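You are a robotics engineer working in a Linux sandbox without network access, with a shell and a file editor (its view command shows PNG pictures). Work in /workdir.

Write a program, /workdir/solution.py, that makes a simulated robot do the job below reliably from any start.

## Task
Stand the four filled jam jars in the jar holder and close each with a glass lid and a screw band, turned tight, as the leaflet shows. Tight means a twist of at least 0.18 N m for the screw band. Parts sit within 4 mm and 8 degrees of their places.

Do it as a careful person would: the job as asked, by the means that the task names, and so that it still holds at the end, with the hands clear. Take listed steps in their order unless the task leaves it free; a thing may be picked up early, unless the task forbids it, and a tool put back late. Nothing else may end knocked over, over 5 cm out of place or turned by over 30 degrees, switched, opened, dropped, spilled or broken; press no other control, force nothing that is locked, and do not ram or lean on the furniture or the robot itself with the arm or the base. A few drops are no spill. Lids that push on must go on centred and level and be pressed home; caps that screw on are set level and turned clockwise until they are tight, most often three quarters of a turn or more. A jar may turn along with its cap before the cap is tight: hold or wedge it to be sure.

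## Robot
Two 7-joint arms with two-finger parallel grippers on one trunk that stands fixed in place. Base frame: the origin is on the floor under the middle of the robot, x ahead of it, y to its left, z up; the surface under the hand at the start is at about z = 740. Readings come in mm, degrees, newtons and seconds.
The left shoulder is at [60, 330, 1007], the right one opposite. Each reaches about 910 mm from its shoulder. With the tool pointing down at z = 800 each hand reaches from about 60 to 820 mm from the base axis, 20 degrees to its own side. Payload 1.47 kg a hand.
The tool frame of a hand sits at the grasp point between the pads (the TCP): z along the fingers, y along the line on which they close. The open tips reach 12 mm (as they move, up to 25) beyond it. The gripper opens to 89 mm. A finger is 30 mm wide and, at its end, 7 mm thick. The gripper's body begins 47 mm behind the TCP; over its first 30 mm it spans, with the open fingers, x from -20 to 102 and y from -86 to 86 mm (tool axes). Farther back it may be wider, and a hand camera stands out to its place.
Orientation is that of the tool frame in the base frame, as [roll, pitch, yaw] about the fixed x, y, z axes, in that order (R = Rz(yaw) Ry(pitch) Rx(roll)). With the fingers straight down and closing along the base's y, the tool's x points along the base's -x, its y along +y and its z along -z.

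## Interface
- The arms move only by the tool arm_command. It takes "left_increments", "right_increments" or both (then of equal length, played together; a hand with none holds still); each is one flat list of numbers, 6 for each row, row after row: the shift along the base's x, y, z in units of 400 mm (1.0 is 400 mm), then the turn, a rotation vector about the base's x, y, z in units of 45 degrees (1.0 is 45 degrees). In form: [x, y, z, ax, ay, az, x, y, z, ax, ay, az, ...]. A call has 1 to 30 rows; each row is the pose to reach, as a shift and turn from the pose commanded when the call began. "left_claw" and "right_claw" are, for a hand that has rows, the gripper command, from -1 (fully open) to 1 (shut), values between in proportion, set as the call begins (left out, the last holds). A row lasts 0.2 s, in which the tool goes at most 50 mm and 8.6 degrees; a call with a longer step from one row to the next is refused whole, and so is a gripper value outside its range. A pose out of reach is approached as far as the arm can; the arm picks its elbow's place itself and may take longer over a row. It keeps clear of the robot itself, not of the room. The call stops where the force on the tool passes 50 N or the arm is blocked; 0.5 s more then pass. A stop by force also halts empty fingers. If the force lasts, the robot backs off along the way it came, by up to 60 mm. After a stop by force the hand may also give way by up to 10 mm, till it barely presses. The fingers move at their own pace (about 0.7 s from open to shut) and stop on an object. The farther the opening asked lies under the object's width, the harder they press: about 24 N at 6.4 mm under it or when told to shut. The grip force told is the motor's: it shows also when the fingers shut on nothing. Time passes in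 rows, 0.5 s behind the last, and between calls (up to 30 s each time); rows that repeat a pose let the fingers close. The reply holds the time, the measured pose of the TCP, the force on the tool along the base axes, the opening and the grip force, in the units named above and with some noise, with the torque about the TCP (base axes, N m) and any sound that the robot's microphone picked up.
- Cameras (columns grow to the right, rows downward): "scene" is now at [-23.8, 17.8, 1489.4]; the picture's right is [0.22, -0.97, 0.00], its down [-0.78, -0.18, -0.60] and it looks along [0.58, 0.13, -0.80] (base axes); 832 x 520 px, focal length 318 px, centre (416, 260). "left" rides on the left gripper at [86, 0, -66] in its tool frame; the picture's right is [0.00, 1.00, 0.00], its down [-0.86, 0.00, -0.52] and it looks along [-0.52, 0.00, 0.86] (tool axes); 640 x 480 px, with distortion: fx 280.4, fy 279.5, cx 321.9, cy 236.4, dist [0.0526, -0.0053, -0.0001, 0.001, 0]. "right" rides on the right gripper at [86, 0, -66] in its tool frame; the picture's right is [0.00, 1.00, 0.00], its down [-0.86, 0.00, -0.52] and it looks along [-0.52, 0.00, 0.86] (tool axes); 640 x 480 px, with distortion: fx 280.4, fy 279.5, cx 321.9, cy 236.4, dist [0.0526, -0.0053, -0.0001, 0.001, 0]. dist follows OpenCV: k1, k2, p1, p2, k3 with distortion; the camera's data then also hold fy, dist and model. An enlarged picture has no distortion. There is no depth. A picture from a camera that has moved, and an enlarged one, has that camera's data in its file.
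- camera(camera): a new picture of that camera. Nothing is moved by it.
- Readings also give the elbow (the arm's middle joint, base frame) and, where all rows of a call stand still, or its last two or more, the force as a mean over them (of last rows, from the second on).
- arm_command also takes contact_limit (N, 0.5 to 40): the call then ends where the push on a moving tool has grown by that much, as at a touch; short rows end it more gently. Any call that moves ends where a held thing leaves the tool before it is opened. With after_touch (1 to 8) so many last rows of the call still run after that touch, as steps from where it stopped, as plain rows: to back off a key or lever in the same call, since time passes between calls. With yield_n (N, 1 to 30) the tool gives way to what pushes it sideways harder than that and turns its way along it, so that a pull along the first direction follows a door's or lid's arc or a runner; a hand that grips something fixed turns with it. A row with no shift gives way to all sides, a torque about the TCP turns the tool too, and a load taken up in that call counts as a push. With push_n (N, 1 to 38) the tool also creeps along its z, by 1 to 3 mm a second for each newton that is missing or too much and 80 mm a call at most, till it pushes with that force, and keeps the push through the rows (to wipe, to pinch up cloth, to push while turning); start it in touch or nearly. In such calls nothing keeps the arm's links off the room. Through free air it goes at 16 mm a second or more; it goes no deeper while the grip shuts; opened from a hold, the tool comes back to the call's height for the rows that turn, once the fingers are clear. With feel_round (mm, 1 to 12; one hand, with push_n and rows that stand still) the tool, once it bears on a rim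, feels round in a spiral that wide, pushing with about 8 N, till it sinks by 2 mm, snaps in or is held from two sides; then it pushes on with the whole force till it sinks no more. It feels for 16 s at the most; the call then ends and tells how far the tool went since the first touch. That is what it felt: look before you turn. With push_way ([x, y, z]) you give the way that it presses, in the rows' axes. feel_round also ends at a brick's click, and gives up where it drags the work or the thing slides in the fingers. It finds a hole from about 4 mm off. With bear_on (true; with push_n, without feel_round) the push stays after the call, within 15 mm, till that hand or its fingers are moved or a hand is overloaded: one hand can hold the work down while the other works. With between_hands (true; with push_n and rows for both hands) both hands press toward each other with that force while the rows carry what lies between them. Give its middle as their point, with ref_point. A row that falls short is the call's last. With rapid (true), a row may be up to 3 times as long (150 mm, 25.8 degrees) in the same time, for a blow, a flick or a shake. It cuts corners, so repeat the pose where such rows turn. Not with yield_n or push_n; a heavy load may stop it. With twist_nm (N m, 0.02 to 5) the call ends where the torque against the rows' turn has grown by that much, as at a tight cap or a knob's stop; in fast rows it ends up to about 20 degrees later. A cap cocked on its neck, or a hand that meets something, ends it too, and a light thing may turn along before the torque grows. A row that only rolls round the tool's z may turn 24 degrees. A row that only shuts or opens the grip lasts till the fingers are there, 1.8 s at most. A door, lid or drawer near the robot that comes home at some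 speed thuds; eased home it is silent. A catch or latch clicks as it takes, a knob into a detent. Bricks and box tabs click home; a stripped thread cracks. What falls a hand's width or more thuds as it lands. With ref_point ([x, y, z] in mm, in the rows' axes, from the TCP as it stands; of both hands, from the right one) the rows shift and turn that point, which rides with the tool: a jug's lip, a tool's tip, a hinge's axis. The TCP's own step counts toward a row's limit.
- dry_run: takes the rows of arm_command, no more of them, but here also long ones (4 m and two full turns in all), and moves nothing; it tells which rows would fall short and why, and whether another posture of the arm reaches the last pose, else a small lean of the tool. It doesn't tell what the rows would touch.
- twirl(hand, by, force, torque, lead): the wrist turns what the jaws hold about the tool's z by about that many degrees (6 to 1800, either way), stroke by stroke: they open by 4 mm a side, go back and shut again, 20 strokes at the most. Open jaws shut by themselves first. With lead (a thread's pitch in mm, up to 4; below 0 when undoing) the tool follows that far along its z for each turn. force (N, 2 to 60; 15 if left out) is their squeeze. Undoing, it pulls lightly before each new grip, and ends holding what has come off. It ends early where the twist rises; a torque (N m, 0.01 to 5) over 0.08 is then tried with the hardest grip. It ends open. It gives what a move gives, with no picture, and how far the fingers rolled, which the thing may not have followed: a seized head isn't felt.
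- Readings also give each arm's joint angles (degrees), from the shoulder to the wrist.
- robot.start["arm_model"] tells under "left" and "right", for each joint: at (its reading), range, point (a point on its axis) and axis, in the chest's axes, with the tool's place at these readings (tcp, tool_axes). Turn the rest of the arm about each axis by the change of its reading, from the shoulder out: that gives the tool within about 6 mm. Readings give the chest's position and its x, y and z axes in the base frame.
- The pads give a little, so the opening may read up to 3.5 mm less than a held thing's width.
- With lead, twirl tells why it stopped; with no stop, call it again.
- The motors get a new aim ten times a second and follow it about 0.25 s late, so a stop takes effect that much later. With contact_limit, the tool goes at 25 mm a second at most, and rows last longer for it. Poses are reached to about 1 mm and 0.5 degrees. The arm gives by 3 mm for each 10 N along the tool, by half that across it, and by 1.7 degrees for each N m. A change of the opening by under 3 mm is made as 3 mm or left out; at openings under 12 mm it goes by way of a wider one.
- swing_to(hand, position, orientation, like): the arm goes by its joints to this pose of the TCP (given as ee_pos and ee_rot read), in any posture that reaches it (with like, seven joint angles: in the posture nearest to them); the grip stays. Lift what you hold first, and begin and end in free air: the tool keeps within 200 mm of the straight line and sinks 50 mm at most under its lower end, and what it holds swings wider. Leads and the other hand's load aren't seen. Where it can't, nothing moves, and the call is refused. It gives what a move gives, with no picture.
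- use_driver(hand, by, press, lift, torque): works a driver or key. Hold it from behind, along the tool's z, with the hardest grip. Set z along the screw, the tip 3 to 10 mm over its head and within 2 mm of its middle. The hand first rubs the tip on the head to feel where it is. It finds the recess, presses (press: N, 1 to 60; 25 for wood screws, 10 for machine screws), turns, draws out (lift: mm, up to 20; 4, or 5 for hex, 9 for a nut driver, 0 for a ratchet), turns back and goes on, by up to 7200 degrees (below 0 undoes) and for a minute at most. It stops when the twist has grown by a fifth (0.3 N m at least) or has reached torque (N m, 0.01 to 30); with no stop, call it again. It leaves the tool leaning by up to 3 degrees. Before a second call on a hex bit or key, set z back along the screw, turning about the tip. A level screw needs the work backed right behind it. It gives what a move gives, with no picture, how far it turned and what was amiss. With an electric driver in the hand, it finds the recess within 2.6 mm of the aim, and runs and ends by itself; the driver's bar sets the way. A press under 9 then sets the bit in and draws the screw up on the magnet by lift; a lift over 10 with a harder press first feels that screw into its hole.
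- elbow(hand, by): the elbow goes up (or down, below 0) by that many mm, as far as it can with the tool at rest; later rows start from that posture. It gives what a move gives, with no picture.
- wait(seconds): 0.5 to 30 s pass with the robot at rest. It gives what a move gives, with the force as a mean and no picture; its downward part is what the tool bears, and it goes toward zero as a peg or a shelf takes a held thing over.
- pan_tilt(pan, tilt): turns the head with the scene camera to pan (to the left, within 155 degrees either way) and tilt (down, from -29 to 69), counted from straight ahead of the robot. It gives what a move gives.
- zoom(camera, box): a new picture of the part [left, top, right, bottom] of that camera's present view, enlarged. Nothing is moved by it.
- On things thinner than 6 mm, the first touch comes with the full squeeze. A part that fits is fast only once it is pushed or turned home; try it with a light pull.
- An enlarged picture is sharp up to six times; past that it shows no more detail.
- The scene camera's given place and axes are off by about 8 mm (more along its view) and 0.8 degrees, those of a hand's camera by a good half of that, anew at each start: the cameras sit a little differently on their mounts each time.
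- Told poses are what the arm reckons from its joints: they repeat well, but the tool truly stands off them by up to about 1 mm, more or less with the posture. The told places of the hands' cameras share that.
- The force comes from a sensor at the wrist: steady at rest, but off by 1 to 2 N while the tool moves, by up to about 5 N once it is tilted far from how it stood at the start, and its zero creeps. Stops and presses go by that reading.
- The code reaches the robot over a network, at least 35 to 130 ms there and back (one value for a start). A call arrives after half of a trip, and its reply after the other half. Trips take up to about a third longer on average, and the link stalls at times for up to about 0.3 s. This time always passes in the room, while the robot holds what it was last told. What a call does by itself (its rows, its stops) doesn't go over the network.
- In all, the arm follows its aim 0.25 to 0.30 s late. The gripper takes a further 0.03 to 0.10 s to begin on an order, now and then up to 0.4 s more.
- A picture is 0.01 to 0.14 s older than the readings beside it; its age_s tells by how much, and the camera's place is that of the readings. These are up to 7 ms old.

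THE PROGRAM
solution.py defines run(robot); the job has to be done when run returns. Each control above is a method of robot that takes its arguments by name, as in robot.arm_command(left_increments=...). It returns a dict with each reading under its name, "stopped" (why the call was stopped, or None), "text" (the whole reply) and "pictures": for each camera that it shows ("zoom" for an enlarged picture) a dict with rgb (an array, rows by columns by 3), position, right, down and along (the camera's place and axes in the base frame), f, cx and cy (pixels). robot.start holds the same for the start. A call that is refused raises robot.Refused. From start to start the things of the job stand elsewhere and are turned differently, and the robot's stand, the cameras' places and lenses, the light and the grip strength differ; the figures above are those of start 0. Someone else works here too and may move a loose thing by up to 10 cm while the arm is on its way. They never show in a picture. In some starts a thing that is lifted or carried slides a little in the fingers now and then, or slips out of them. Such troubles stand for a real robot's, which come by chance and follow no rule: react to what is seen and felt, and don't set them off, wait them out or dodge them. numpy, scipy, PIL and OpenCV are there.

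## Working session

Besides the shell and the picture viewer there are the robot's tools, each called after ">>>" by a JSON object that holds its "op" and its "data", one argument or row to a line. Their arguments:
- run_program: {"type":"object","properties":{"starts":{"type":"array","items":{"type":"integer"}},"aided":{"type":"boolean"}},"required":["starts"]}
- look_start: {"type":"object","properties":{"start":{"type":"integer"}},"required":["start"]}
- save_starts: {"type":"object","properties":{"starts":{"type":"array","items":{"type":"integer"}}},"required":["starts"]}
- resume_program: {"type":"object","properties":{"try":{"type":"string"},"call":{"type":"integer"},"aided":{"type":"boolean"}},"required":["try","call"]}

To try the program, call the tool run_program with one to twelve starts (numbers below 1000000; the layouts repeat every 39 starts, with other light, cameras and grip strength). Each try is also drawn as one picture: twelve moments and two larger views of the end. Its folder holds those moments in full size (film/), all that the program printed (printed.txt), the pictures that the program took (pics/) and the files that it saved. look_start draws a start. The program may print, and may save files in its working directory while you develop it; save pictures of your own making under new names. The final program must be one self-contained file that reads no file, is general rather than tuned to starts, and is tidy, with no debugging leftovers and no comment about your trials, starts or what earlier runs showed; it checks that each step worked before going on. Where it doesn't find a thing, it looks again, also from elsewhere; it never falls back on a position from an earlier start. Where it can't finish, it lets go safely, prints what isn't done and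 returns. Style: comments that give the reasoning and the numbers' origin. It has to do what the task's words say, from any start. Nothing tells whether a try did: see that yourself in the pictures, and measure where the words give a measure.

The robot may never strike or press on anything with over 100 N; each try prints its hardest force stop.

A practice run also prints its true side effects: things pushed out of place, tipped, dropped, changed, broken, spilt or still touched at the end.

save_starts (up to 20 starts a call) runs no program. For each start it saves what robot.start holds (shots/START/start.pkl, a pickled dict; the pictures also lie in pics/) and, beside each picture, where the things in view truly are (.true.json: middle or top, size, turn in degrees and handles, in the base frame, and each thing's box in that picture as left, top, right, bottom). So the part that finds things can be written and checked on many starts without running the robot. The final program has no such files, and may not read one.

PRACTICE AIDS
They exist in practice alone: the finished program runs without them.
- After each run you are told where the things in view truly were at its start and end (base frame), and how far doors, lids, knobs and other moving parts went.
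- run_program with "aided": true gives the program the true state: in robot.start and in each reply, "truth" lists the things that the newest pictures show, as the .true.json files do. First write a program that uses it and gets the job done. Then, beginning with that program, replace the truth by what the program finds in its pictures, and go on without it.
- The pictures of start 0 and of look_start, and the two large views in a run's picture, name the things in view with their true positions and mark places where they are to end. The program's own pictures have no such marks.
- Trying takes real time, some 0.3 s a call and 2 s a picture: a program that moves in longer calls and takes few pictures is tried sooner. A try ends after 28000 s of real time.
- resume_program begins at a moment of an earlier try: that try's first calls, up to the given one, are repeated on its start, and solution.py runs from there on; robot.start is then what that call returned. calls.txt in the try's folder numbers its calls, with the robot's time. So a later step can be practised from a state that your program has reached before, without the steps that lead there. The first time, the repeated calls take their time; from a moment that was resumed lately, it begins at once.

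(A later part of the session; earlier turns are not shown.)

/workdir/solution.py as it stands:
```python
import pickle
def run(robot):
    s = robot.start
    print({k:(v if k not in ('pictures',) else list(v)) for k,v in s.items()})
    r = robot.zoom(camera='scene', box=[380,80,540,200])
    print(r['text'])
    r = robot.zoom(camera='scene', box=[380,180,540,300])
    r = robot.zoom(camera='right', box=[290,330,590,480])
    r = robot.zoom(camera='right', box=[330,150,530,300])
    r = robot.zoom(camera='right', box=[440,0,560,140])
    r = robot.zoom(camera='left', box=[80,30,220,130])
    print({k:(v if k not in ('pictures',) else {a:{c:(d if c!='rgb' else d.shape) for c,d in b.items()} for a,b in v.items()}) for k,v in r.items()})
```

```bash
cd /workdir; cat > dev/base0.py <<'EOF'
import time, pickle, math
import numpy as np, cv2
from scipy.spatial.transform import Rotation as Rot
def down(yaw, tilt=0):
    # yaw: direction of tool x (camera side); tilt>0 leans the fingers toward the camera side's direction
    return (Rot.from_euler('z',yaw,degrees=True)*Rot.from_euler('y',-tilt,degrees=True)*Rot.from_euler('x',180,degrees=True)).as_matrix()
class H:
    def __init__(s,robot):
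        s.r=robot; s.st=dict(robot.start); s.log=[]
    def upd(s,r):
        s.st.update({k:v for k,v in r.items() if k!='pictures'}); return r
    def pose(s,h):
        return np.array(s.st[h+'_ee_pos']),Rot.from_euler('xyz',s.st[h+'_ee_rot'],degrees=True).as_matrix()
    def move(s,h,p,R=None,step=45,rot=8,claw=None,hold=0,**kw):
        p0,R0=s.pose(h)
        if R is None: R=R0
        d=np.array(p,float)-p0; w=Rot.from_matrix(R@R0.T).as_rotvec(degrees=True)
        n=max(1,int(math.ceil(max(np.linalg.norm(d)/step,np.linalg.norm(w)/rot))))
        if n+hold>30:
            f=0.5
            s.move(h,p0+d*f,Rot.from_rotvec(w*f,degrees=True).as_matrix()@R0,step,rot,claw)
            return s.move(h,p,R,step,rot,claw,hold,**kw)
        rows=[np.r_[d/400,w/45]*min(1,(i+1)/n) for i in range(n+hold)]
        a={h+'_increments':[float(v) for v in np.ravel(rows)]}
        if claw is not None: a[h+'_claw']=claw
        r=s.upd(s.r.arm_command(**a,**kw))
        p1,R1=s.pose(h)
        print('move',h,np.round(p,1),'err',np.round(p1-p,1),round(float(np.degrees(Rot.from_matrix(R1@R.T).magnitude())),2),'q',r[h+'_joint angles'],'F',r[h+'_ft_force'],'M',r[h+'_moment'],'gap',r[h+'_finger_gap'],r[h+'_finger_force'],r['stopped'],'t',r['t'],list(r.get('pictures',{})))
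        return r
    def keep(s,name,pic):
        s.log.append((name,dict(pic),{k:v for k,v in s.st.items() if k not in('pictures','arm_model')}))
    def cam(s,c,name=''):
        r=s.r.camera(camera=c); s.keep(name or c,r['pictures'][c]); return r['pictures'][c]
    def zoom(s,c,box,name=''):
        r=s.r.zoom(camera=c,box=[float(b) for b in box]); s.keep(name or c+'z',r['pictures']['zoom']); return r['pictures']['zoom']
    def save(s): pickle.dump(s.log,open('log.pkl','wb'))
EOF
cat > dev/e1.py <<'EOF'
def run(robot):
    h=H(robot)
    t=time.time()
    r=h.move('left',[350,560,1050],down(180)); print(r['text']); print(time.time()-t)
    r=h.move('right',[450,-450,1050],down(120)); print(time.time()-t)
    h.cam('scene'); print(time.time()-t)
    h.zoom('scene',[300,60,640,340]); print(time.time()-t)
    for p,yaw in [([560,90,900],180),([560,90,900],135),([560,90,900],90),([560,90,900],45),([560,90,900],0),([560,90,860],-45)]:
        h.move('right',p,down(yaw)); 
        h.cam('right')
        h.zoom('right',[120,40,520,340])
    print(time.time()-t)
    h.save()
EOF
cat dev/base0.py dev/e1.py > solution.py
```

```text
(no output)
```

>>> {"op": "run_program", "data": {
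  "starts": [0]
}}

```text
start 0: the program ran to its end; ended at 20 s after 22 calls; force stops 0; side effects: none; picture: runs/003_start0/film.png
truly, at the start (base frame, mm): filled jam jar middle [395.0, 267.0, 777.0], turned -42.0 degrees; glass jar lid middle [501.0, -114.0, 748.0], turned -170.0 degrees; filled jam jar middle [494.0, 257.0, 777.0], turned -145.0 degrees; glass jar lid middle [327.0, 113.0, 748.0], turned 173.0 degrees; filled jam jar middle [675.0, 262.0, 777.0], turned 166.0 degrees; glass jar lid middle [440.0, -3.0, 748.0], turned -156.0 degrees; filled jam jar middle [584.0, 418.0, 777.0], turned 105.0 degrees; glass jar lid middle [699.0, 67.0, 748.0], turned -67.0 degrees; screw band middle [406.0, 119.0, 750.0], turned 128.0 degrees; screw band middle [586.0, -144.0, 750.0], turned -36.0 degrees; screw band middle [706.0, -205.0, 750.0], turned 105.0 degrees; screw band middle [697.0, -79.0, 750.0], turned 139.0 degrees; sound rhubarb stick middle [537.0, -292.0, 757.0], turned 3.0 degrees; blemished rhubarb stick middle [537.0, -346.0, 757.0], turned -2.0 degrees; sound rhubarb stick middle [663.0, -292.0, 757.0], turned 0.0 degrees; sound rhubarb stick middle [537.0, -400.0, 757.0], turned 4.0 degrees
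truly, at the end (base frame, mm): filled jam jar middle [395.0, 267.0, 777.0], turned -42.0 degrees; glass jar lid middle [501.0, -114.0, 748.0], turned -170.0 degrees; filled jam jar middle [494.0, 257.0, 777.0], turned -145.0 degrees; glass jar lid middle [327.0, 113.0, 748.0], turned 173.0 degrees; filled jam jar middle [675.0, 262.0, 777.0], turned 166.0 degrees; glass jar lid middle [440.0, -3.0, 748.0], turned -156.0 degrees; filled jam jar middle [584.0, 418.0, 777.0], turned 105.0 degrees; glass jar lid middle [699.0, 67.0, 748.0], turned -67.0 degrees; screw band middle [406.0, 119.0, 750.0], turned 128.0 degrees; screw band middle [586.0, -144.0, 750.0], turned -36.0 degrees; screw band middle [697.0, -79.0, 750.0], turned 139.0 degrees; jar closing leaflet middle [870.0, 124.0, 873.0], turned -90.0 degrees; sound rhubarb stick middle [663.0, -292.0, 757.0], turned 0.0 degrees
move left [ 350  560 1050] err [ 0.7 -0.8  0. ] 0.0 q [-68.7, -23.7, 25.0, 124.1, 10.0, 77.9, 132.3] F [-0.2, 0.0, -0.3] M [0.0, -0.02, 0.0] gap 88.9 0.0 None t 2.3 []
t: 2.3
left_ee_pos: [350.7, 559.2, 1050.0]
left_ee_rot: [180.0, 0.0, 180.0]
left_ft_force: [-0.2, 0.0, -0.3]
left_moment: [0.0, -0.02, 0.0]
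left_finger_gap: 88.9
left_finger_force: 0.0
left_joint angles: [-68.7, -23.7, 25.0, 124.1, 10.0, 77.9, 132.3]
left_elbow: [54.2, 253.0, 1294.1]
right_ee_pos: [460.0, -54.0, 1013.1]
right_ee_rot: [180.0, 0.0, 180.0]
right_ft_force: [0.2, 0.0, 0.1]
right_moment: [0.0, 0.03, 0.0]
right_finger_gap: 88.9
right_finger_force: 0.1
right_joint angles: [29.5, 1.7, 5.2, 107.4, -0.2, 71.0, -145.3]
right_elbow: [110.9, -296.0, 1298.0]
left joints allow a turn about the tool's z of: [360.0, -100.0]
chest position: [-0.1, -0.1, 1007.0]
chest axes: [[1.0, 0.0, 0.0], [0.0, 1.0, 0.0], [0.0, 0.0, 1.0]]
head pan, tilt: [12.8, 53.3]
0.5174119472503662
move right [ 450 -450 1050] err [-0.6 -0.1 -0.3] 0.47 q [4.4, -14.7, -19.1, 117.8, -4.6, 76.3, -132.8] F [0.0, 0.2, 0.2] M [-0.03, 0.01, 0.0] gap 88.9 0.1 None t 4.7 []
1.110506534576416
1.6858084201812744
2.107653856277466
move right [560  90 900] err [ 0.3  0.2 -0.4] 0.67 q [34.0, 40.6, 9.5, 70.6, -7.3, 69.3, -136.3] F [0.1, -0.1, -0.1] M [0.02, 0.01, 0.0] gap 88.9 0.0 None t 8.4 []
move right [560  90 900] err [ 0.5 -0.5  1.1] 0.32 q [39.5, 39.9, 0.6, 71.2, -0.3, 68.6, -94.9] F [0.0, 0.2, 0.0] M [-0.02, 0.01, 0.0] gap 88.9 0.1 None t 10.5 []
move right [560  90 900] err [-0.6  0.  -0.4] 0.36 q [44.1, 40.1, -6.3, 71.1, 4.5, 68.8, -52.0] F [0.0, 0.1, 0.1] M [-0.02, 0.01, 0.01] gap 88.9 0.1 None t 12.6 []
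move right [560  90 900] err [ 0.3  0.4 -0.2] 0.41 q [50.4, 41.6, -16.0, 70.0, 11.0, 70.1, -10.9] F [0.1, 0.2, 0.2] M [-0.03, 0.01, 0.0] gap 88.9 0.1 None t 15.0 []
move right [560  90 900] err [0.4 0.1 0.8] 0.1 q [54.6, 42.3, -22.8, 70.1, 16.0, 70.5, 32.0] F [0.1, 0.0, 0.2] M [0.01, 0.01, 0.0] gap 88.9 0.1 None t 17.1 []
move right [560  90 860] err [-0.6  0.2 -0.4] 0.35 q [59.2, 45.6, -29.0, 73.8, 22.1, 65.9, 73.9] F [-0.1, 0.0, 0.1] M [0.0, 0.0, 0.01] gap 88.9 0.1 None t 19.2 []
10.734445333480835
```

```bash
cd /workdir; d=$(ls -d runs/* | tail -1); cat $d/printed.txt; ls $d $d/pics
```

```text
move left [ 350  560 1050] err [ 0.7 -0.8  0. ] 0.0 q [-68.7, -23.7, 25.0, 124.1, 10.0, 77.9, 132.3] F [-0.2, 0.0, -0.3] M [0.0, -0.02, 0.0] gap 88.9 0.0 None t 2.3 []
t: 2.3
left_ee_pos: [350.7, 559.2, 1050.0]
left_ee_rot: [180.0, 0.0, 180.0]
left_ft_force: [-0.2, 0.0, -0.3]
left_moment: [0.0, -0.02, 0.0]
left_finger_gap: 88.9
left_finger_force: 0.0
left_joint angles: [-68.7, -23.7, 25.0, 124.1, 10.0, 77.9, 132.3]
left_elbow: [54.2, 253.0, 1294.1]
right_ee_pos: [460.0, -54.0, 1013.1]
right_ee_rot: [180.0, 0.0, 180.0]
right_ft_force: [0.2, 0.0, 0.1]
right_moment: [0.0, 0.03, 0.0]
right_finger_gap: 88.9
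right_finger_force: 0.1
right_joint angles: [29.5, 1.7, 5.2, 107.4, -0.2, 71.0, -145.3]
right_elbow: [110.9, -296.0, 1298.0]
left joints allow a turn about the tool's z of: [360.0, -100.0]
chest position: [-0.1, -0.1, 1007.0]
chest axes: [[1.0, 0.0, 0.0], [0.0, 1.0, 0.0], [0.0, 0.0, 1.0]]
head pan, tilt: [12.8, 53.3]
0.5174119472503662
move right [ 450 -450 1050] err [-0.6 -0.1 -0.3] 0.47 q [4.4, -14.7, -19.1, 117.8, -4.6, 76.3, -132.8] F [0.0, 0.2, 0.2] M [-0.03, 0.01, 0.0] gap 88.9 0.1 None t 4.7 []
1.110506534576416
1.6858084201812744
2.107653856277466
move right [560  90 900] err [ 0.3  0.2 -0.4] 0.67 q [34.0, 40.6, 9.5, 70.6, -7.3, 69.3, -136.3] F [0.1, -0.1, -0.1] M [0.02, 0.01, 0.0] gap 88.9 0.0 None t 8.4 []
move right [560  90 900] err [ 0.5 -0.5  1.1] 0.32 q [39.5, 39.9, 0.6, 71.2, -0.3, 68.6, -94.9] F [0.0, 0.2, 0.0] M [-0.02, 0.01, 0.0] gap 88.9 0.1 None t 10.5 []
move right [560  90 900] err [-0.6  0.  -0.4] 0.36 q [44.1, 40.1, -6.3, 71.1, 4.5, 68.8, -52.0] F [0.0, 0.1, 0.1] M [-0.02, 0.01, 0.01] gap 88.9 0.1 None t 12.6 []
move right [560  90 900] err [ 0.3  0.4 -0.2] 0.41 q [50.4, 41.6, -16.0, 70.0, 11.0, 70.1, -10.9] F [0.1, 0.2, 0.2] M [-0.03, 0.01, 0.0] gap 88.9 0.1 None t 15.0 []
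move right [560  90 900] err [0.4 0.1 0.8] 0.1 q [54.6, 42.3, -22.8, 70.1, 16.0, 70.5, 32.0] F [0.1, 0.0, 0.2] M [0.01, 0.01, 0.0] gap 88.9 0.1 None t 17.1 []
move right [560  90 860] err [-0.6  0.2 -0.4] 0.35 q [59.2, 45.6, -29.0, 73.8, 22.1, 65.9, 73.9] F [-0.1, 0.0, 0.1] M [0.0, 0.0, 0.01] gap 88.9 0.1 None t 19.2 []
10.734445333480835
runs/003_start0:
calls.txt
film
film.png
log.pkl
pics
printed.txt
solution.py

runs/003_start0/pics:
000_left.json
000_left.png
000_right.json
000_right.png
000_scene.json
000_scene.png
003_scene.json
003_scene.png
004_zoom.json
004_zoom.png
006_right.json
006_right.png
007_zoom.json
007_zoom.png
010_right.json
010_right.png
011_zoom.json
011_zoom.png
013_right.json
013_right.png
014_zoom.json
014_zoom.png
016_right.json
016_right.png
017_zoom.json
017_zoom.png
020_right.json
020_right.png
021_zoom.json
021_zoom.png
023_right.json
023_right.png
024_zoom.json
024_zoom.png
```

```bash
cd /workdir; cat > dev/grid.py <<'EOF'
import sys, cv2, numpy as np
out=sys.argv[1]; cols=int(sys.argv[2]); w=int(sys.argv[3]); fs=sys.argv[4:]
h=w*3//4
ims=[]
for f in fs:
    im=cv2.imread(f); s=min(w/im.shape[1],h/im.shape[0]); im=cv2.resize(im,None,fx=s,fy=s,interpolation=cv2.INTER_AREA)
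    c=np.zeros((h,w,3),np.uint8); c[:min(h,im.shape[0]),:min(w,im.shape[1])]=im[:h,:w]
    cv2.putText(c,f.split('/')[-1][:-4],(4,16),0,0.5,(0,255,255),1); ims.append(c)
while len(ims)%cols: ims.append(np.zeros((h,w,3),np.uint8))
cv2.imwrite(out,np.vstack([np.hstack(ims[i:i+cols]) for i in range(0,len(ims),cols)]))
EOF
P=runs/003_start0/pics; python3 dev/grid.py out/g.png 3 520 $P/003_scene.png $P/004_zoom.png $P/006_right.png $P/013_right.png $P/020_right.png $P/024_zoom.png; cat $P/007_zoom.json; cat $P/006_right.json; cat runs/003_start0/calls.txt | head -8
```

```text
{"position": [472.6, 90.5, 965.4], "right": [-0.0024, 1.0, -0.0065], "down": [0.8513, 0.0054, 0.5245], "along": [0.5246, -0.0043, -0.8513], "f": 455.2, "cx": 323.3, "cy": 312.4, "age_s": 0.047}{"position": [472.7, 90.6, 965.4], "right": [-0.0026, 1.0, -0.0068], "down": [0.8514, 0.0058, 0.5244], "along": [0.5245, -0.0044, -0.8514], "f": 280.4, "cx": 321.9, "cy": 236.4, "fy": 279.5, "dist": [0.0526, -0.0053, -0.0001, 0.001, 0], "model": "radial", "age_s": 0.027}1 2.3 s arm_command
2 4.7 s arm_command
3 4.8 s camera
4 5.0 s zoom
5 8.4 s arm_command
6 8.5 s camera
7 8.6 s zoom
8 10.5 s arm_command
```

View /workdir/out/g.png

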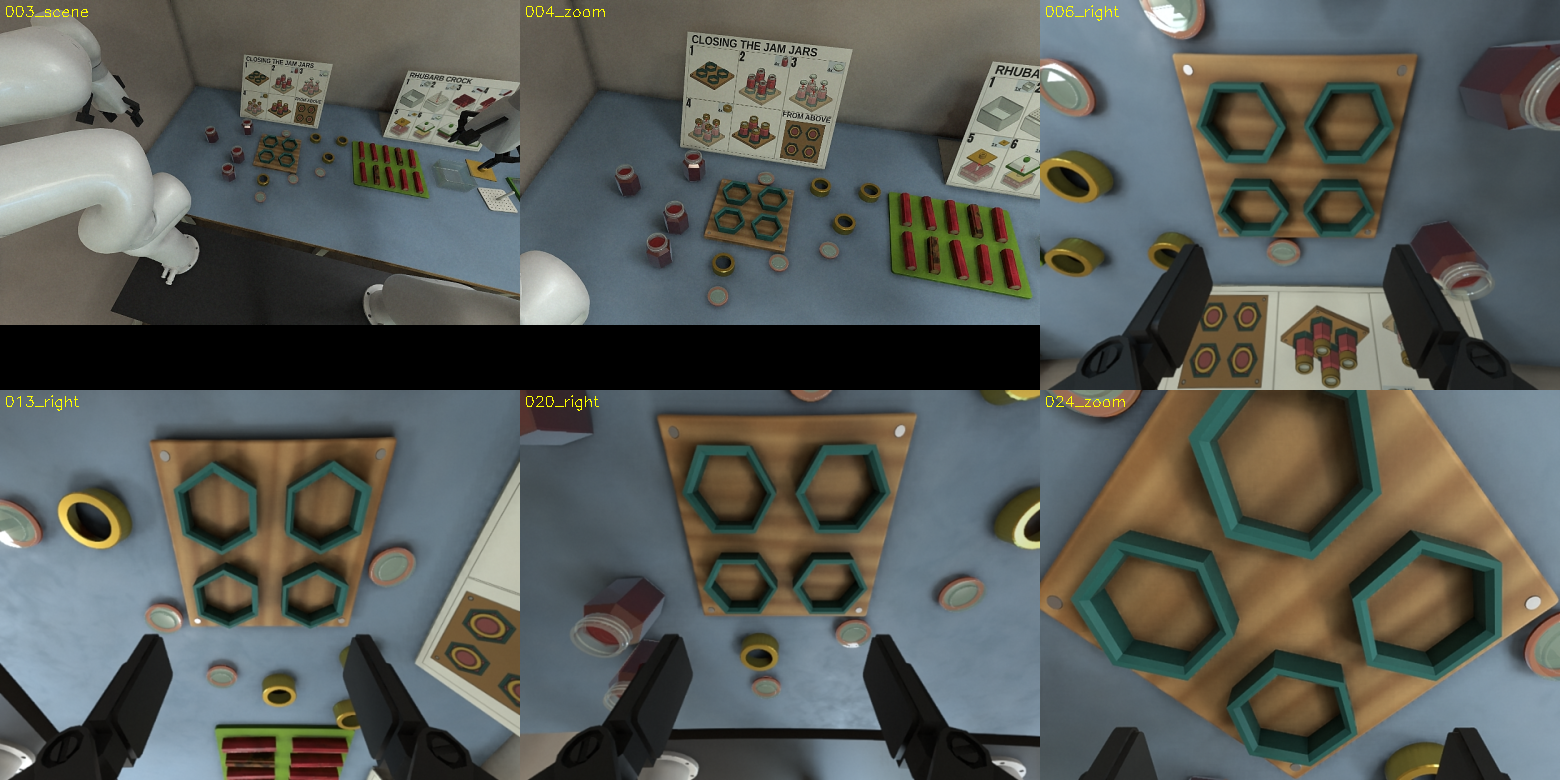

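```bash
cd /workdir; cat > dev/e2.py <<'EOF'
def claw(g): return float(np.clip(1-2*g/89,-1,1))
def proj(pic,P):
    d=np.array(P)-pic['position']; z=d@pic['along']
    return pic['cx']+pic['f']*(d@pic['right'])/z, pic['cy']+pic['f']*(d@pic['down'])/z, z
def zoomat(h,c,P,size,name=''):
    pic=h.cam(c,name)
    u,v,z=proj(pic,P); r=pic['f']*size/z
    return h.zoom(c,[max(0,u-r*4/3),max(0,v-r),min(640,u+r*4/3),min(480,v+r)],name+'z')
def run(robot):
    h=H(robot)
    h.move('right',[380,-200,820],down(90))
    for g in (89,75,62,52,44,20):
        h.move('right',[380,-200,775],claw=claw(g),hold=3)
        h.move('right',[380,-200,745],step=1.5,contact_limit=3)
        h.move('right',[380,-200,780])
    h.move('right',[380,-200,830],claw=claw(64))
    # left camera looks toward -y
    h.move('left',[380,60,1000],down(90))
    h.move('left',[380,0,920],down(90,-55))
    for name,p,z,yaw in (('lid',[501,-114],765,90),('band',[586,-144],765,90)):
        h.move('right',[p[0],p[1],860],down(0),claw=claw(66))
        zoomat(h,'right',[p[0],p[1],750],40,name+'hover')
        h.move('right',[p[0],p[1],z],step=20)
        zoomat(h,'right',[p[0],p[1],750],40,name+'open')
        h.move('right',[p[0],p[1],z],claw=1,hold=4)
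        zoomat(h,'right',[p[0],p[1],750],40,name+'shut')
        h.move('right',[p[0],p[1],860],step=20)
        zoomat(h,'right',[p[0],p[1],845],40,name+'held')
        h.move('right',[420,-130,900],down(-90))
        zoomat(h,'left',[420,-130,890],35,name+'side')
        h.move('right',[420,-130,940],down(-90))
        zoomat(h,'left',[420,-130,930],35,name+'under')
        h.move('right',[420,-130,940],down(-90,-30))
        zoomat(h,'left',[420,-120,930],35,name+'under2')
        h.move('right',[p[0],p[1],860],down(0))
        h.move('right',[p[0],p[1],z+5],step=20)
        h.move('right',[p[0],p[1],z-3],step=1.5,contact_limit=3)
        h.move('right',h.pose('right')[0],claw=claw(66),hold=3)
        h.move('right',[p[0],p[1],860],step=20)
    h.save()
EOF
cat dev/base0.py dev/e2.py > solution.py
```

```text
(no output)
```

>>> {"op": "run_program", "data": {
  "starts": [0]
}}

```text
start 0: the program ran to its end; ended at 94 s after 74 calls; force stops 0; side effects: none; picture: runs/004_start0/film.png
truly, at the start (base frame, mm): filled jam jar middle [395.0, 267.0, 777.0], turned -42.0 degrees; glass jar lid middle [501.0, -114.0, 748.0], turned -170.0 degrees; filled jam jar middle [494.0, 257.0, 777.0], turned -145.0 degrees; glass jar lid middle [327.0, 113.0, 748.0], turned 173.0 degrees; filled jam jar middle [675.0, 262.0, 777.0], turned 166.0 degrees; glass jar lid middle [440.0, -3.0, 748.0], turned -156.0 degrees; filled jam jar middle [584.0, 418.0, 777.0], turned 105.0 degrees; glass jar lid middle [699.0, 67.0, 748.0], turned -67.0 degrees; screw band middle [406.0, 119.0, 750.0], turned 128.0 degrees; screw band middle [586.0, -144.0, 750.0], turned -36.0 degrees; screw band middle [706.0, -205.0, 750.0], turned 105.0 degrees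; screw band middle [697.0, -79.0, 750.0], turned 139.0 degrees; sound rhubarb stick middle [537.0, -292.0, 757.0], turned 3.0 degrees; blemished rhubarb stick middle [537.0, -346.0, 757.0], turned -2.0 degrees; sound rhubarb stick middle [663.0, -292.0, 757.0], turned 0.0 degrees; sound rhubarb stick middle [537.0, -400.0, 757.0], turned 4.0 degrees
truly, at the end (base frame, mm): filled jam jar middle [395.0, 267.0, 777.0], turned -42.0 degrees; glass jar lid middle [502.0, -114.0, 748.0], turned -170.0 degrees; filled jam jar middle [494.0, 257.0, 777.0], turned -145.0 degrees; glass jar lid middle [327.0, 113.0, 748.0], turned 173.0 degrees; glass jar lid middle [440.0, -3.0, 748.0], turned -156.0 degrees; filled jam jar middle [584.0, 418.0, 777.0], turned 105.0 degrees; glass jar lid middle [699.0, 67.0, 748.0], turned -67.0 degrees; screw band middle [406.0, 119.0, 750.0], turned 128.0 degrees; screw band middle [540.0, -173.0, 750.0], turned -38.0 degrees; screw band middle [706.0, -205.0, 750.0], turned 105.0 degrees; screw band middle [697.0, -79.0, 750.0], turned 139.0 degrees; sound rhubarb stick middle [537.0, -292.0, 757.0], turned 3.0 degrees; sound rhubarb stick middle [663.0, -292.0, 757.0], turned 0.0 degrees; blemished rhubarb stick middle [537.0, -346.0, 757.0], turned -2.0 degrees; sound rhubarb stick middle [663.0, -346.0, 757.0], turned 3.0 degrees; sound rhubarb stick middle [537.0, -400.0, 757.0], turned 4.0 degrees
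[]
move right [ 501.3 -114.3  765.1] err [ 0.  -0.1  0. ] 0.0 q [31.5, 23.1, -5.3, 123.9, 3.3, 33.2, 24.1] F [0.0, 0.0, 0.2] M [0.0, -0.01, 0.01] gap 66.1 0.1 None t 66.4 []
move right [ 501 -114  860] err [-0.9  0.2  0. ] 0.1 q [31.9, 11.8, -5.8, 121.2, 1.3, 47.0, 25.6] F [0.1, -0.2, -0.2] M [0.03, 0.01, 0.0] gap 65.5 0.1 None t 68.1 []
move right [ 586 -144  860] err [ 0.5 -0.5 -0.2] 0.41 q [25.7, 23.6, -7.1, 104.3, 3.8, 52.5, 16.5] F [0.2, -0.1, 0.0] M [0.01, 0.03, 0.01] gap 66.1 0.0 None t 69.5 []
move right [ 586 -144  765] err [-0.6  1.2 -0.3] 0.1 q [24.9, 33.0, -5.7, 107.2, 5.2, 40.2, 15.7] F [0.0, 0.1, -0.1] M [-0.01, 0.0, 0.01] gap 66.1 0.1 None t 72.2 []
move right [ 586 -144  765] err [ 1.3 -1.   1.1] 0.1 q [24.7, 33.0, -5.8, 107.0, 5.2, 40.4, 15.5] F [0.0, 0.3, 0.1] M [-0.04, -0.01, 0.0] gap 0.0 19.6 None t 74.9 []
move right [ 586 -144  860] err [-1.1 -0.2 -0.6] 0.0 q [25.2, 23.3, -6.5, 104.7, 3.4, 52.2, 16.8] F [0.0, 0.3, 0.0] M [-0.04, 0.0, 0.01] gap 0.0 19.8 None t 76.9 []
move right [ 420 -130  900] err [0.2 0.4 0.3] 0.3 q [37.6, -5.9, -8.3, 135.1, -1.2, 50.9, 120.3] F [0.1, 0.3, 0.1] M [-0.04, 0.02, 0.01] gap 0.0 20.5 None t 80.4 []
move right [ 420 -130  940] err [ 0.   0.2 -0.2] 0.28 q [37.2, -9.4, -7.7, 131.8, -1.6, 57.3, 120.6] F [0.1, 0.1, 0.2] M [-0.01, 0.02, 0.0] gap 0.0 19.7 None t 81.7 []
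move right [ 420 -130  940] err [ 0.6 -0.4  0. ] 0.22 q [42.6, -16.2, -24.6, 142.4, 30.4, 46.6, 88.1] F [0.0, 0.5, 0.1] M [-0.05, 0.0, 0.0] gap 0.0 19.9 None t 83.4 []
move right [ 586 -144  860] err [-0.2  0.5  0.3] 0.59 q [41.4, 25.7, -24.9, 103.6, 12.8, 54.1, 11.0] F [0.1, 0.2, 0.3] M [-0.04, 0.02, 0.0] gap 0.0 19.9 None t 86.7 []
move right [ 586 -144  770] err [-0.5  0.  -0.9] 0.36 q [38.7, 34.4, -21.0, 106.7, 17.2, 42.3, 8.2] F [0.2, 0.1, 0.2] M [-0.01, 0.01, 0.0] gap 0.0 19.1 None t 88.4 []
move right [ 586 -144  762] err [0.  0.4 2.1] 0.14 q [38.4, 35.0, -20.7, 106.6, 17.5, 41.6, 8.1] F [-0.2, 0.1, 0.6] M [-0.02, -0.01, 0.01] gap 0.0 19.2 stopped in row 5 (right hand): the force on the tool changed by as much as was asked; the commanded pose now lies on the row's line, as far along as the tool got t 90.2 []
move right [ 586.  -143.6  764.1] err [0.  0.1 0. ] 0.1 q [38.5, 35.0, -20.7, 106.7, 17.5, 41.5, 8.1] F [0.2, 0.1, 0.3] M [-0.01, 0.03, 0.0] gap 66.1 0.0 None t 92.3 []
move right [ 586 -144  860] err [-0.8 -0.3  0. ] 0.0 q [40.3, 24.9, -23.5, 104.5, 11.9, 53.1, 11.7] F [0.3, 0.1, 0.1] M [-0.01, 0.04, 0.0] gap 65.5 0.0 None t 94.0 []
```

```bash
cd /workdir; d=$(ls -d runs/* | tail -1); cut -c1-220 $d/printed.txt | head -50; ls $d/pics/*.png | xargs -n1 basename | tr '\n' ' '
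```

```text
move right [ 380 -200  820] err [-0.1 -0.7 -0.1] 0.24 q [18.9, -8.0, 3.1, 153.3, 1.1, 34.9, -68.8] F [-0.2, 0.1, 0.0] M [-0.02, -0.02, 0.0] gap 88.9 0.1 None t 3.1 []
move right [ 380 -200  775] err [-0.3  0.6  0.1] 0.17 q [18.8, 0.4, 3.4, 154.6, 0.1, 25.0, -68.0] F [0.2, 0.0, 0.1] M [0.0, 0.03, 0.0] gap 88.9 0.0 None t 4.5 []
move right [ 380 -200  745] err [ 0.5 -0.4  7.1] 0.1 q [18.7, 5.3, 3.2, 154.6, -0.7, 20.1, -67.5] F [0.0, -0.1, 0.5] M [0.02, 0.0, 0.01] gap 88.9 0.0 stopped in row 18 (right hand): the force on the tool changed by as mu
move right [ 380 -200  780] err [-0.6  0.7  0.3] 0.14 q [18.6, -0.7, 3.6, 154.7, 0.2, 25.9, -68.0] F [0.3, 0.0, 0.3] M [0.02, 0.04, 0.01] gap 88.9 0.0 None t 9.7 []
move right [ 380 -200  775] err [ 0.3 -0.3 -0.3] 0.1 q [18.5, 0.5, 3.5, 154.6, 0.1, 24.9, -68.1] F [0.0, 0.2, 0.2] M [-0.02, 0.0, 0.0] gap 74.9 0.1 None t 11.2 []
move right [ 380 -200  745] err [ 0.4  0.  12.1] 0.14 q [18.4, 4.2, 3.5, 154.7, -0.6, 21.1, -67.6] F [-0.1, -0.2, 1.0] M [-0.01, -0.01, 0.02] gap 74.9 0.0 stopped in row 15 (right hand): the force on the tool changed by 
move right [ 380 -200  780] err [-0.4 -0.3  0. ] 0.17 q [18.3, -0.7, 3.8, 154.7, 0.2, 25.9, -68.2] F [0.2, 0.2, 0.1] M [-0.02, 0.02, 0.0] gap 74.9 0.0 None t 15.5 []
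move right [ 380 -200  775] err [-0.3 -0.4  0.3] 0.1 q [18.3, 0.3, 3.8, 154.7, 0.1, 25.0, -68.0] F [0.0, -0.1, 0.0] M [0.03, -0.01, 0.0] gap 61.9 0.0 None t 17.0 []
move right [ 380 -200  745] err [ 0.3  0.1 15.6] 0.1 q [18.3, 3.5, 3.7, 154.6, -0.5, 21.9, -67.6] F [0.3, 0.0, 0.6] M [-0.02, 0.0, 0.01] gap 61.9 0.4 stopped in row 12 (right hand): the force on the tool changed by as mu
move right [ 380 -200  780] err [-0.6  0.2 -0.1] 0.14 q [18.2, -0.7, 3.9, 154.7, 0.2, 25.9, -68.1] F [0.0, -0.2, 0.0] M [0.02, 0.01, 0.0] gap 61.9 0.0 None t 21.0 []
move right [ 380 -200  775] err [0.7 0.5 0.1] 0.1 q [18.2, 0.6, 3.9, 154.5, 0.0, 24.9, -68.0] F [0.0, 0.1, 0.2] M [-0.01, 0.0, 0.0] gap 52.1 0.1 None t 22.4 []
move right [ 380 -200  745] err [ 0.3  0.1 17.5] 0.1 q [18.2, 3.1, 3.9, 154.7, -0.4, 22.3, -67.6] F [0.2, 0.0, 0.5] M [0.01, 0.0, 0.01] gap 52.1 0.0 stopped in row 11 (right hand): the force on the tool changed by as muc
move right [ 380 -200  780] err [-0.4  0.1 -0.3] 0.1 q [18.1, -0.6, 4.0, 154.7, 0.2, 25.9, -68.1] F [-0.1, 0.1, 0.0] M [-0.02, 0.0, -0.01] gap 52.1 0.0 None t 26.0 []
move right [ 380 -200  775] err [0.1 0.2 0.6] 0.0 q [18.1, 0.3, 4.0, 154.6, 0.1, 25.0, -68.0] F [-0.2, 0.0, 0.0] M [0.01, -0.03, 0.0] gap 44.1 0.1 None t 27.5 []
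move right [ 380 -200  745] err [ 0.6 -0.3 18.6] 0.0 q [18.0, 2.8, 3.9, 154.7, -0.4, 22.5, -67.8] F [0.2, 0.2, 0.6] M [-0.01, 0.02, 0.0] gap 44.1 0.0 stopped in row 10 (right hand): the force on the tool changed by as mu
move right [ 380 -200  780] err [-0.5  0.2 -0.5] 0.0 q [18.0, -0.6, 4.2, 154.7, 0.2, 25.9, -68.0] F [0.1, -0.2, 0.0] M [0.03, 0.01, 0.0] gap 44.1 0.0 None t 31.0 []
move right [ 380 -200  775] err [ 0.9 -0.4  0.3] 0.0 q [17.9, 0.4, 4.1, 154.5, 0.1, 25.1, -68.1] F [0.0, 0.0, 0.0] M [0.0, 0.0, 0.0] gap 19.9 0.1 None t 32.5 []
move right [ 380 -200  745] err [ 0.4 -0.3 20.1] 0.1 q [17.9, 2.5, 4.1, 154.6, -0.3, 22.9, -67.8] F [0.1, 0.1, 0.4] M [-0.01, 0.01, 0.0] gap 19.9 0.9 stopped in row 9 (right hand): the force on the tool changed by as muc
move right [ 380 -200  780] err [-0.5  0.5 -0.2] 0.1 q [17.9, -0.6, 4.3, 154.6, 0.2, 25.9, -68.0] F [0.0, 0.1, 0.0] M [-0.01, 0.01, 0.0] gap 19.9 0.1 None t 35.8 []
move right [ 380 -200  830] err [ 0.4 -0.5  0.5] 0.0 q [18.0, -9.8, 4.1, 152.9, 1.3, 36.9, -69.0] F [0.1, 0.0, 0.1] M [0.0, 0.01, 0.0] gap 63.7 0.1 None t 37.4 []
move left [ 380   60 1000] err [-0.4 -0.2  0. ] 0.32 q [-27.6, -23.7, 59.4, 122.2, 21.0, 71.7, 112.6] F [-0.2, 0.0, -0.4] M [0.01, -0.02, 0.0] gap 88.9 0.0 None t 40.5 []
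move left [380   0 920] err [ 0.3 -0.4 -0.5] 0.2 q [-9.4, -8.8, 38.7, 145.4, 87.6, 50.3, 52.8] F [-2.7, -1.9, 0.7] M [0.26, -0.27, 0.24] gap 88.9 0.0 None t 42.6 []
move right [ 501 -114  860] err [ 0.5  0.2 -0.5] 0.46 q [20.1, 12.2, 6.1, 120.7, -1.4, 47.6, 27.2] F [0.5, -0.1, 0.2] M [0.03, 0.05, -0.01] gap 66.8 0.1 None t 45.6 []
move right [ 501 -114  765] err [-0.9  0.   0.3] 0.36 q [20.8, 23.0, 5.3, 124.0, -3.5, 33.2, 28.6] F [0.1, 0.1, 0.2] M [-0.01, 0.02, 0.01] gap 66.8 0.1 None t 47.6 []
move right [ 501 -114  765] err [-0.2  0.5  0.1] 0.0 q [20.8, 23.1, 5.2, 123.8, -3.5, 33.3, 28.6] F [0.1, -0.1, 0.3] M [0.0, -0.01, 0.01] gap 43.8 23.5 None t 49.9 []
move right [ 501 -114  860] err [-0.1 -0.6  0.3] 0.0 q [20.0, 11.8, 6.2, 121.1, -1.6, 47.3, 27.1] F [0.0, -0.1, -0.7] M [0.01, 0.0, 0.0] gap 43.8 24.1 None t 51.8 []
move right [ 420 -130  900] err [ 0.9 -0.1 -0.5] 0.22 q [23.3, -5.8, 5.5, 135.1, 1.0, 50.7, 118.2] F [-0.1, 0.2, -0.3] M [-0.02, -0.01, 0.0] gap 43.8 24.1 None t 55.1 []
move right [ 420 -130  940] err [-0.1 -0.3  0.3] 0.14 q [23.1, -9.3, 5.7, 131.6, 1.0, 57.6, 118.1] F [0.4, -0.3, -0.1] M [0.01, 0.03, 0.0] gap 43.8 23.7 None t 56.2 []
move right [ 420 -130  940] err [0.  0.6 0.4] 0.14 q [25.0, -14.8, -7.7, 141.9, 36.1, 49.0, 84.2] F [-0.1, 0.2, -0.5] M [-0.02, -0.02, -0.01] gap 43.8 24.3 None t 58.0 []
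move right [ 501 -114  860] err [-0.3  0.3 -0.9] 0.25 q [29.5, 11.9, -3.3, 121.2, 0.6, 46.9, 25.9] F [-0.1, 0.1, -0.2] M [-0.02, -0.03, 0.0] gap 43.8 23.5 None t 61.3 []
move right [ 501 -114  770] err [ 0.3 -0.2  0.4] 0.14 q [31.6, 22.4, -5.4, 123.8, 3.2, 33.9, 24.2] F [-0.1, 0.2, -0.4] M [-0.02, -0.01, 0.01] gap 43.8 23.5 None t 62.9 []
move right [ 501 -114  762] err [ 0.3 -0.3  3.1] 0.1 q [31.5, 23.1, -5.3, 123.9, 3.3, 33.2, 24.0] F [0.0, 0.0, 0.4] M [0.0, -0.02, 0.01] gap 43.8 24.1 stopped in row 6 (right hand): the force on the tool changed by as mu
move right [ 501.3 -114.3  765.1] err [ 0.  -0.1  0. ] 0.0 q [31.5, 23.1, -5.3, 123.9, 3.3, 33.2, 24.1] F [0.0, 0.0, 0.2] M [0.0, -0.01, 0.01] gap 66.1 0.1 None t 66.4 []
move right [ 501 -114  860] err [-0.9  0.2  0. ] 0.1 q [31.9, 11.8, -5.8, 121.2, 1.3, 47.0, 25.6] F [0.1, -0.2, -0.2] M [0.03, 0.01, 0.0] gap 65.5 0.1 None t 68.1 []
move right [ 586 -144  860] err [ 0.5 -0.5 -0.2] 0.41 q [25.7, 23.6, -7.1, 104.3, 3.8, 52.5, 16.5] F [0.2, -0.1, 0.0] M [0.01, 0.03, 0.01] gap 66.1 0.0 None t 69.5 []
move right [ 586 -144  765] err [-0.6  1.2 -0.3] 0.1 q [24.9, 33.0, -5.7, 107.2, 5.2, 40.2, 15.7] F [0.0, 0.1, -0.1] M [-0.01, 0.0, 0.01] gap 66.1 0.1 None t 72.2 []
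move right [ 586 -144  765] err [ 1.3 -1.   1.1] 0.1 q [24.7, 33.0, -5.8, 107.0, 5.2, 40.4, 15.5] F [0.0, 0.3, 0.1] M [-0.04, -0.01, 0.0] gap 0.0 19.6 None t 74.9 []
move right [ 586 -144  860] err [-1.1 -0.2 -0.6] 0.0 q [25.2, 23.3, -6.5, 104.7, 3.4, 52.2, 16.8] F [0.0, 0.3, 0.0] M [-0.04, 0.0, 0.01] gap 0.0 19.8 None t 76.9 []
move right [ 420 -130  900] err [0.2 0.4 0.3] 0.3 q [37.6, -5.9, -8.3, 135.1, -1.2, 50.9, 120.3] F [0.1, 0.3, 0.1] M [-0.04, 0.02, 0.01] gap 0.0 20.5 None t 80.4 []
move right [ 420 -130  940] err [ 0.   0.2 -0.2] 0.28 q [37.2, -9.4, -7.7, 131.8, -1.6, 57.3, 120.6] F [0.1, 0.1, 0.2] M [-0.01, 0.02, 0.0] gap 0.0 19.7 None t 81.7 []
move right [ 420 -130  940] err [ 0.6 -0.4  0. ] 0.22 q [42.6, -16.2, -24.6, 142.4, 30.4, 46.6, 88.1] F [0.0, 0.5, 0.1] M [-0.05, 0.0, 0.0] gap 0.0 19.9 None t 83.4 []
move right [ 586 -144  860] err [-0.2  0.5  0.3] 0.59 q [41.4, 25.7, -24.9, 103.6, 12.8, 54.1, 11.0] F [0.1, 0.2, 0.3] M [-0.04, 0.02, 0.0] gap 0.0 19.9 None t 86.7 []
move right [ 586 -144  770] err [-0.5  0.  -0.9] 0.36 q [38.7, 34.4, -21.0, 106.7, 17.2, 42.3, 8.2] F [0.2, 0.1, 0.2] M [-0.01, 0.01, 0.0] gap 0.0 19.1 None t 88.4 []
move right [ 586 -144  762] err [0.  0.4 2.1] 0.14 q [38.4, 35.0, -20.7, 106.6, 17.5, 41.6, 8.1] F [-0.2, 0.1, 0.6] M [-0.02, -0.01, 0.01] gap 0.0 19.2 stopped in row 5 (right hand): the force on the tool changed by as m
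move right [ 586.  -143.6  764.1] err [0.  0.1 0. ] 0.1 q [38.5, 35.0, -20.7, 106.7, 17.5, 41.5, 8.1] F [0.2, 0.1, 0.3] M [-0.01, 0.03, 0.0] gap 66.1 0.0 None t 92.3 []
move right [ 586 -144  860] err [-0.8 -0.3  0. ] 0.0 q [40.3, 24.9, -23.5, 104.5, 11.9, 53.1, 11.7] F [0.3, 0.1, 0.1] M [-0.01, 0.04, 0.0] gap 65.5 0.0 None t 94.0 []
000_left.png 000_right.png 000_scene.png 031_right.png 032_zoom.png 034_right.png 036_zoom.png 038_right.png 039_zoom.png 041_right.png 042_zoom.png 045_left.png 046_zoom.png 048_left.png 049_zoom.png 051_left.png 052_zoom.png 061_right.png 062_zoom.png 065_right.png 066_zoom.png 068_right.png 069_zoom.png 071_right.png 072_zoom.png 075_left.png 076_zoom.png 078_left.png 079_zoom.png 081_left.png 082_zoom.png 
```

```bash
cd /workdir; P=runs/004_start0/pics; python3 dev/grid.py out/g.png 3 520 $P/031_right.png $P/032_zoom.png $P/036_zoom.png $P/041_right.png $P/042_zoom.png $P/045_left.png $P/046_zoom.png $P/049_zoom.png $P/061_right.png
```

```text
(no output)
```

View /workdir/out/g.png

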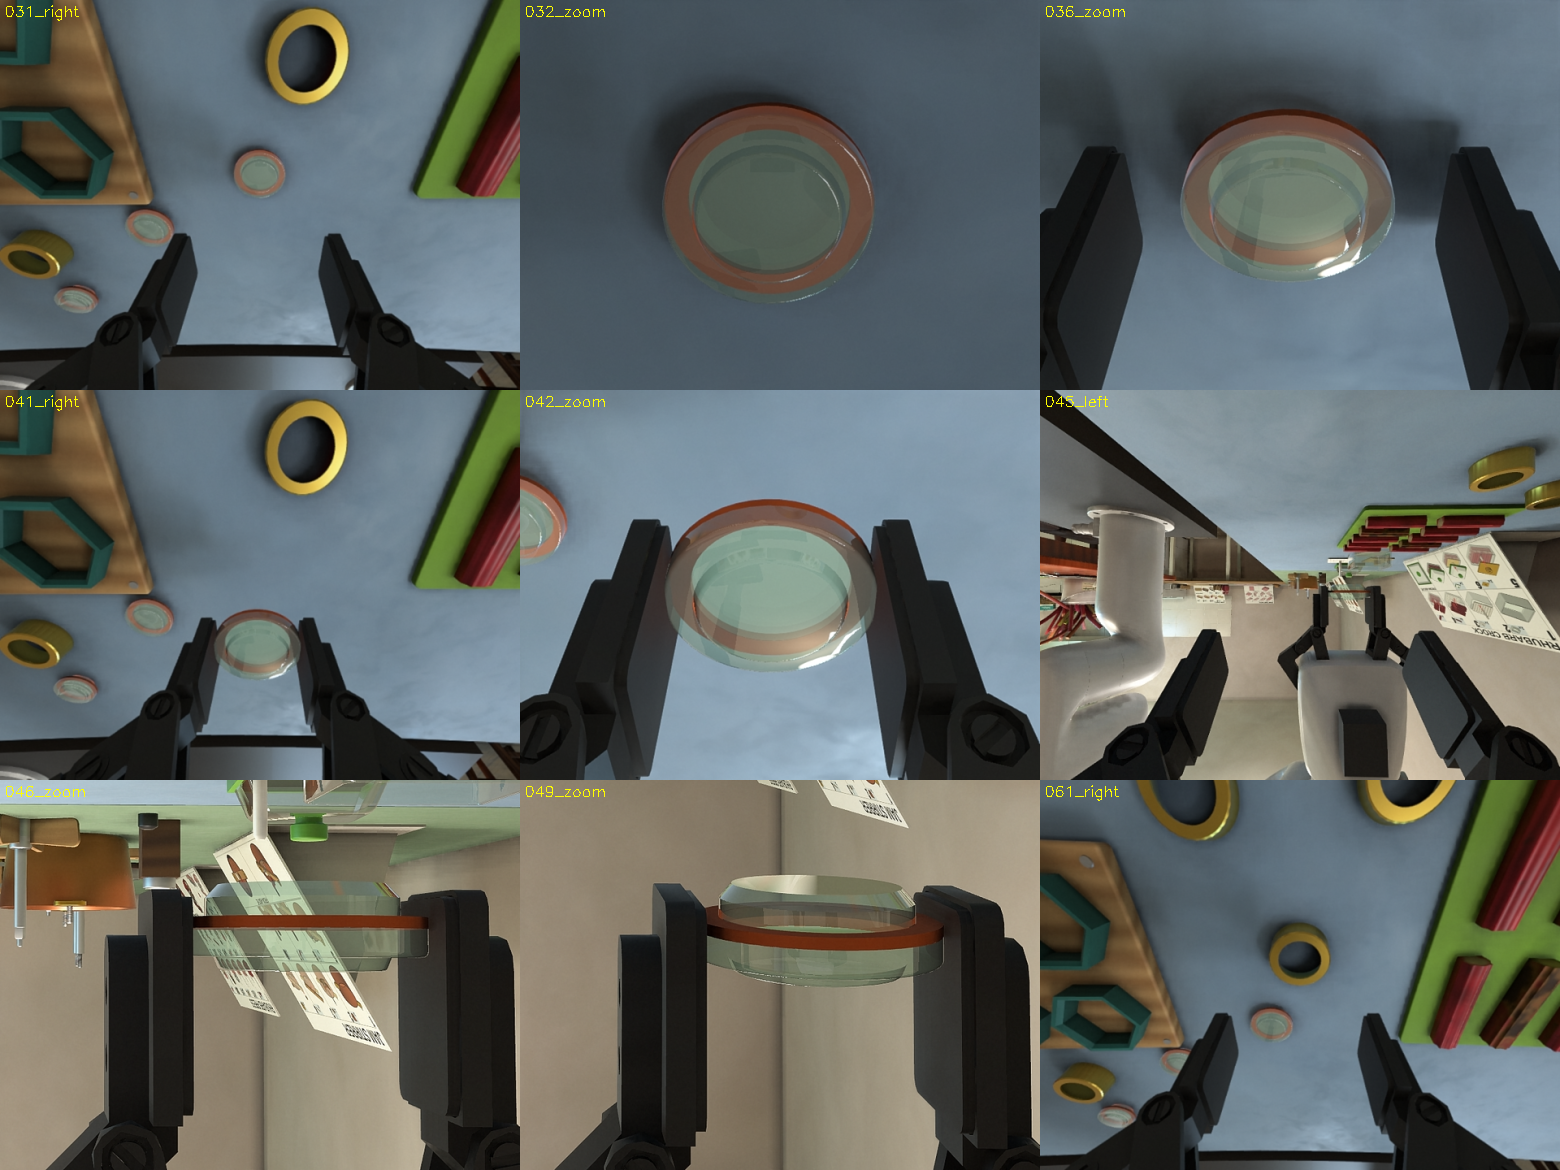

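```bash
cd /workdir; sed -i "s/        print('move',h/        print(file=LOG,end='');print('move',h/; s/r\['t'\],list(r.get('pictures',{})))/r['t'],file=LOG,flush=True)/" dev/base0.py; sed -i "s/^class H:/LOG=open('log.txt','w')\nclass H:/" dev/base0.py
cat >> dev/base0.py <<'EOF'
def claw(g): return float(np.clip(1-2*g/89,-1,1))
def proj(pic,P):
    d=np.array(P)-pic['position']; z=d@pic['along']
    return pic['cx']+pic['f']*(d@pic['right'])/z, pic['cy']+pic['f']*(d@pic['down'])/z, z
def zoomat(h,c,P,size,name=''):
    pic=h.cam(c,name)
    u,v,z=proj(pic,P); r=pic['f']*size/z
    return h.zoom(c,[max(0,u-r*4/3),max(0,v-r),min(640,u+r*4/3),min(480,v+r)],name+'z')
def near(h,name,p):
    T=[t for t in h.r.camera(camera='scene')['truth'] if t['name']==name]+[t for t in h.st['truth'] if t['name']==name]
    return min(T,key=lambda t:np.hypot(t['centre'][0]-p[0],t['centre'][1]-p[1]))
EOF
cat > dev/e3.py <<'EOF'
def run(robot):
    h=H(robot)
    h.move('right',[380,-200,900],down(90))
    h.move('left',[380,60,1000],down(90))
    h.move('left',[380,0,920],down(90,-55))
    name='band'; p=[586,-144]; z=765
    h.move('right',[p[0],p[1],860],down(0),claw=claw(66))
    h.upd(robot.camera(camera='right'))
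    p=near(h,'screw band',p)['centre']
    h.move('right',[p[0],p[1],860],down(0),claw=claw(66))
    zoomat(h,'right',[p[0],p[1],750],40,name+'hover')
    h.move('right',[p[0],p[1],z],step=20)
    zoomat(h,'right',[p[0],p[1],750],40,name+'open')
    h.move('right',[p[0],p[1],z],claw=1,hold=4)
    h.move('right',[p[0],p[1],860],step=20)
    zoomat(h,'right',[p[0],p[1],845],40,name+'held')
    h.move('right',[420,-130,900],down(-90))
    zoomat(h,'left',[420,-130,890],35,name+'side')
    h.move('right',[420,-130,940],down(-90,-40))
    zoomat(h,'left',[420,-120,930],35,name+'under2')
    h.move('right',[p[0],p[1],860],down(0))
    h.move('right',[p[0],p[1],z+5],step=20)
    h.move('right',[p[0],p[1],z-3],step=1.5,contact_limit=3)
    h.move('right',h.pose('right')[0],claw=claw(66),hold=3)
    h.move('right',[p[0],p[1],900],step=20)
    # jar
    h.move('left',[380,100,1000],down(90))
    h.move('left',[395,267,920],down(108))
    h.upd(robot.camera(camera='left'))
    t=near(h,'filled jam jar',[395,267]); p=t['centre']; yaw=t['yaw']
    yaw=yaw+60*round((108-yaw)/60)
    print(t,yaw)
    h.move('left',[p[0],p[1],920],down(yaw),claw=claw(80))
    zoomat(h,'left',[p[0],p[1],780],55,'jarhover')
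    h.move('left',[p[0],p[1],860],down(yaw))
    zoomat(h,'left',[p[0],p[1],780],55,'jarhover2')
    h.move('left',[p[0],p[1],790],step=15)
    h.cam('left','jaropen')
    h.move('left',[p[0],p[1],790],claw=1,hold=4)
    h.move('left',[p[0],p[1],880],step=15,hold=3)
    zoomat(h,'left',[p[0],p[1],870],50,'jarheld')
    h.move('left',[400,100,900],down(0),step=25)
    h.move('right',[400,-100,1000],down(-90))
    h.move('right',[400,-40,920],down(-90,-55))
    zoomat(h,'right',[400,100,887],50,'jarside')
    h.move('left',[400,100,900],down(90),step=25)
    zoomat(h,'right',[400,100,887],50,'jarside2')
    h.save()
EOF
cat dev/base0.py dev/e3.py > solution.py
```

```text
(no output)
```

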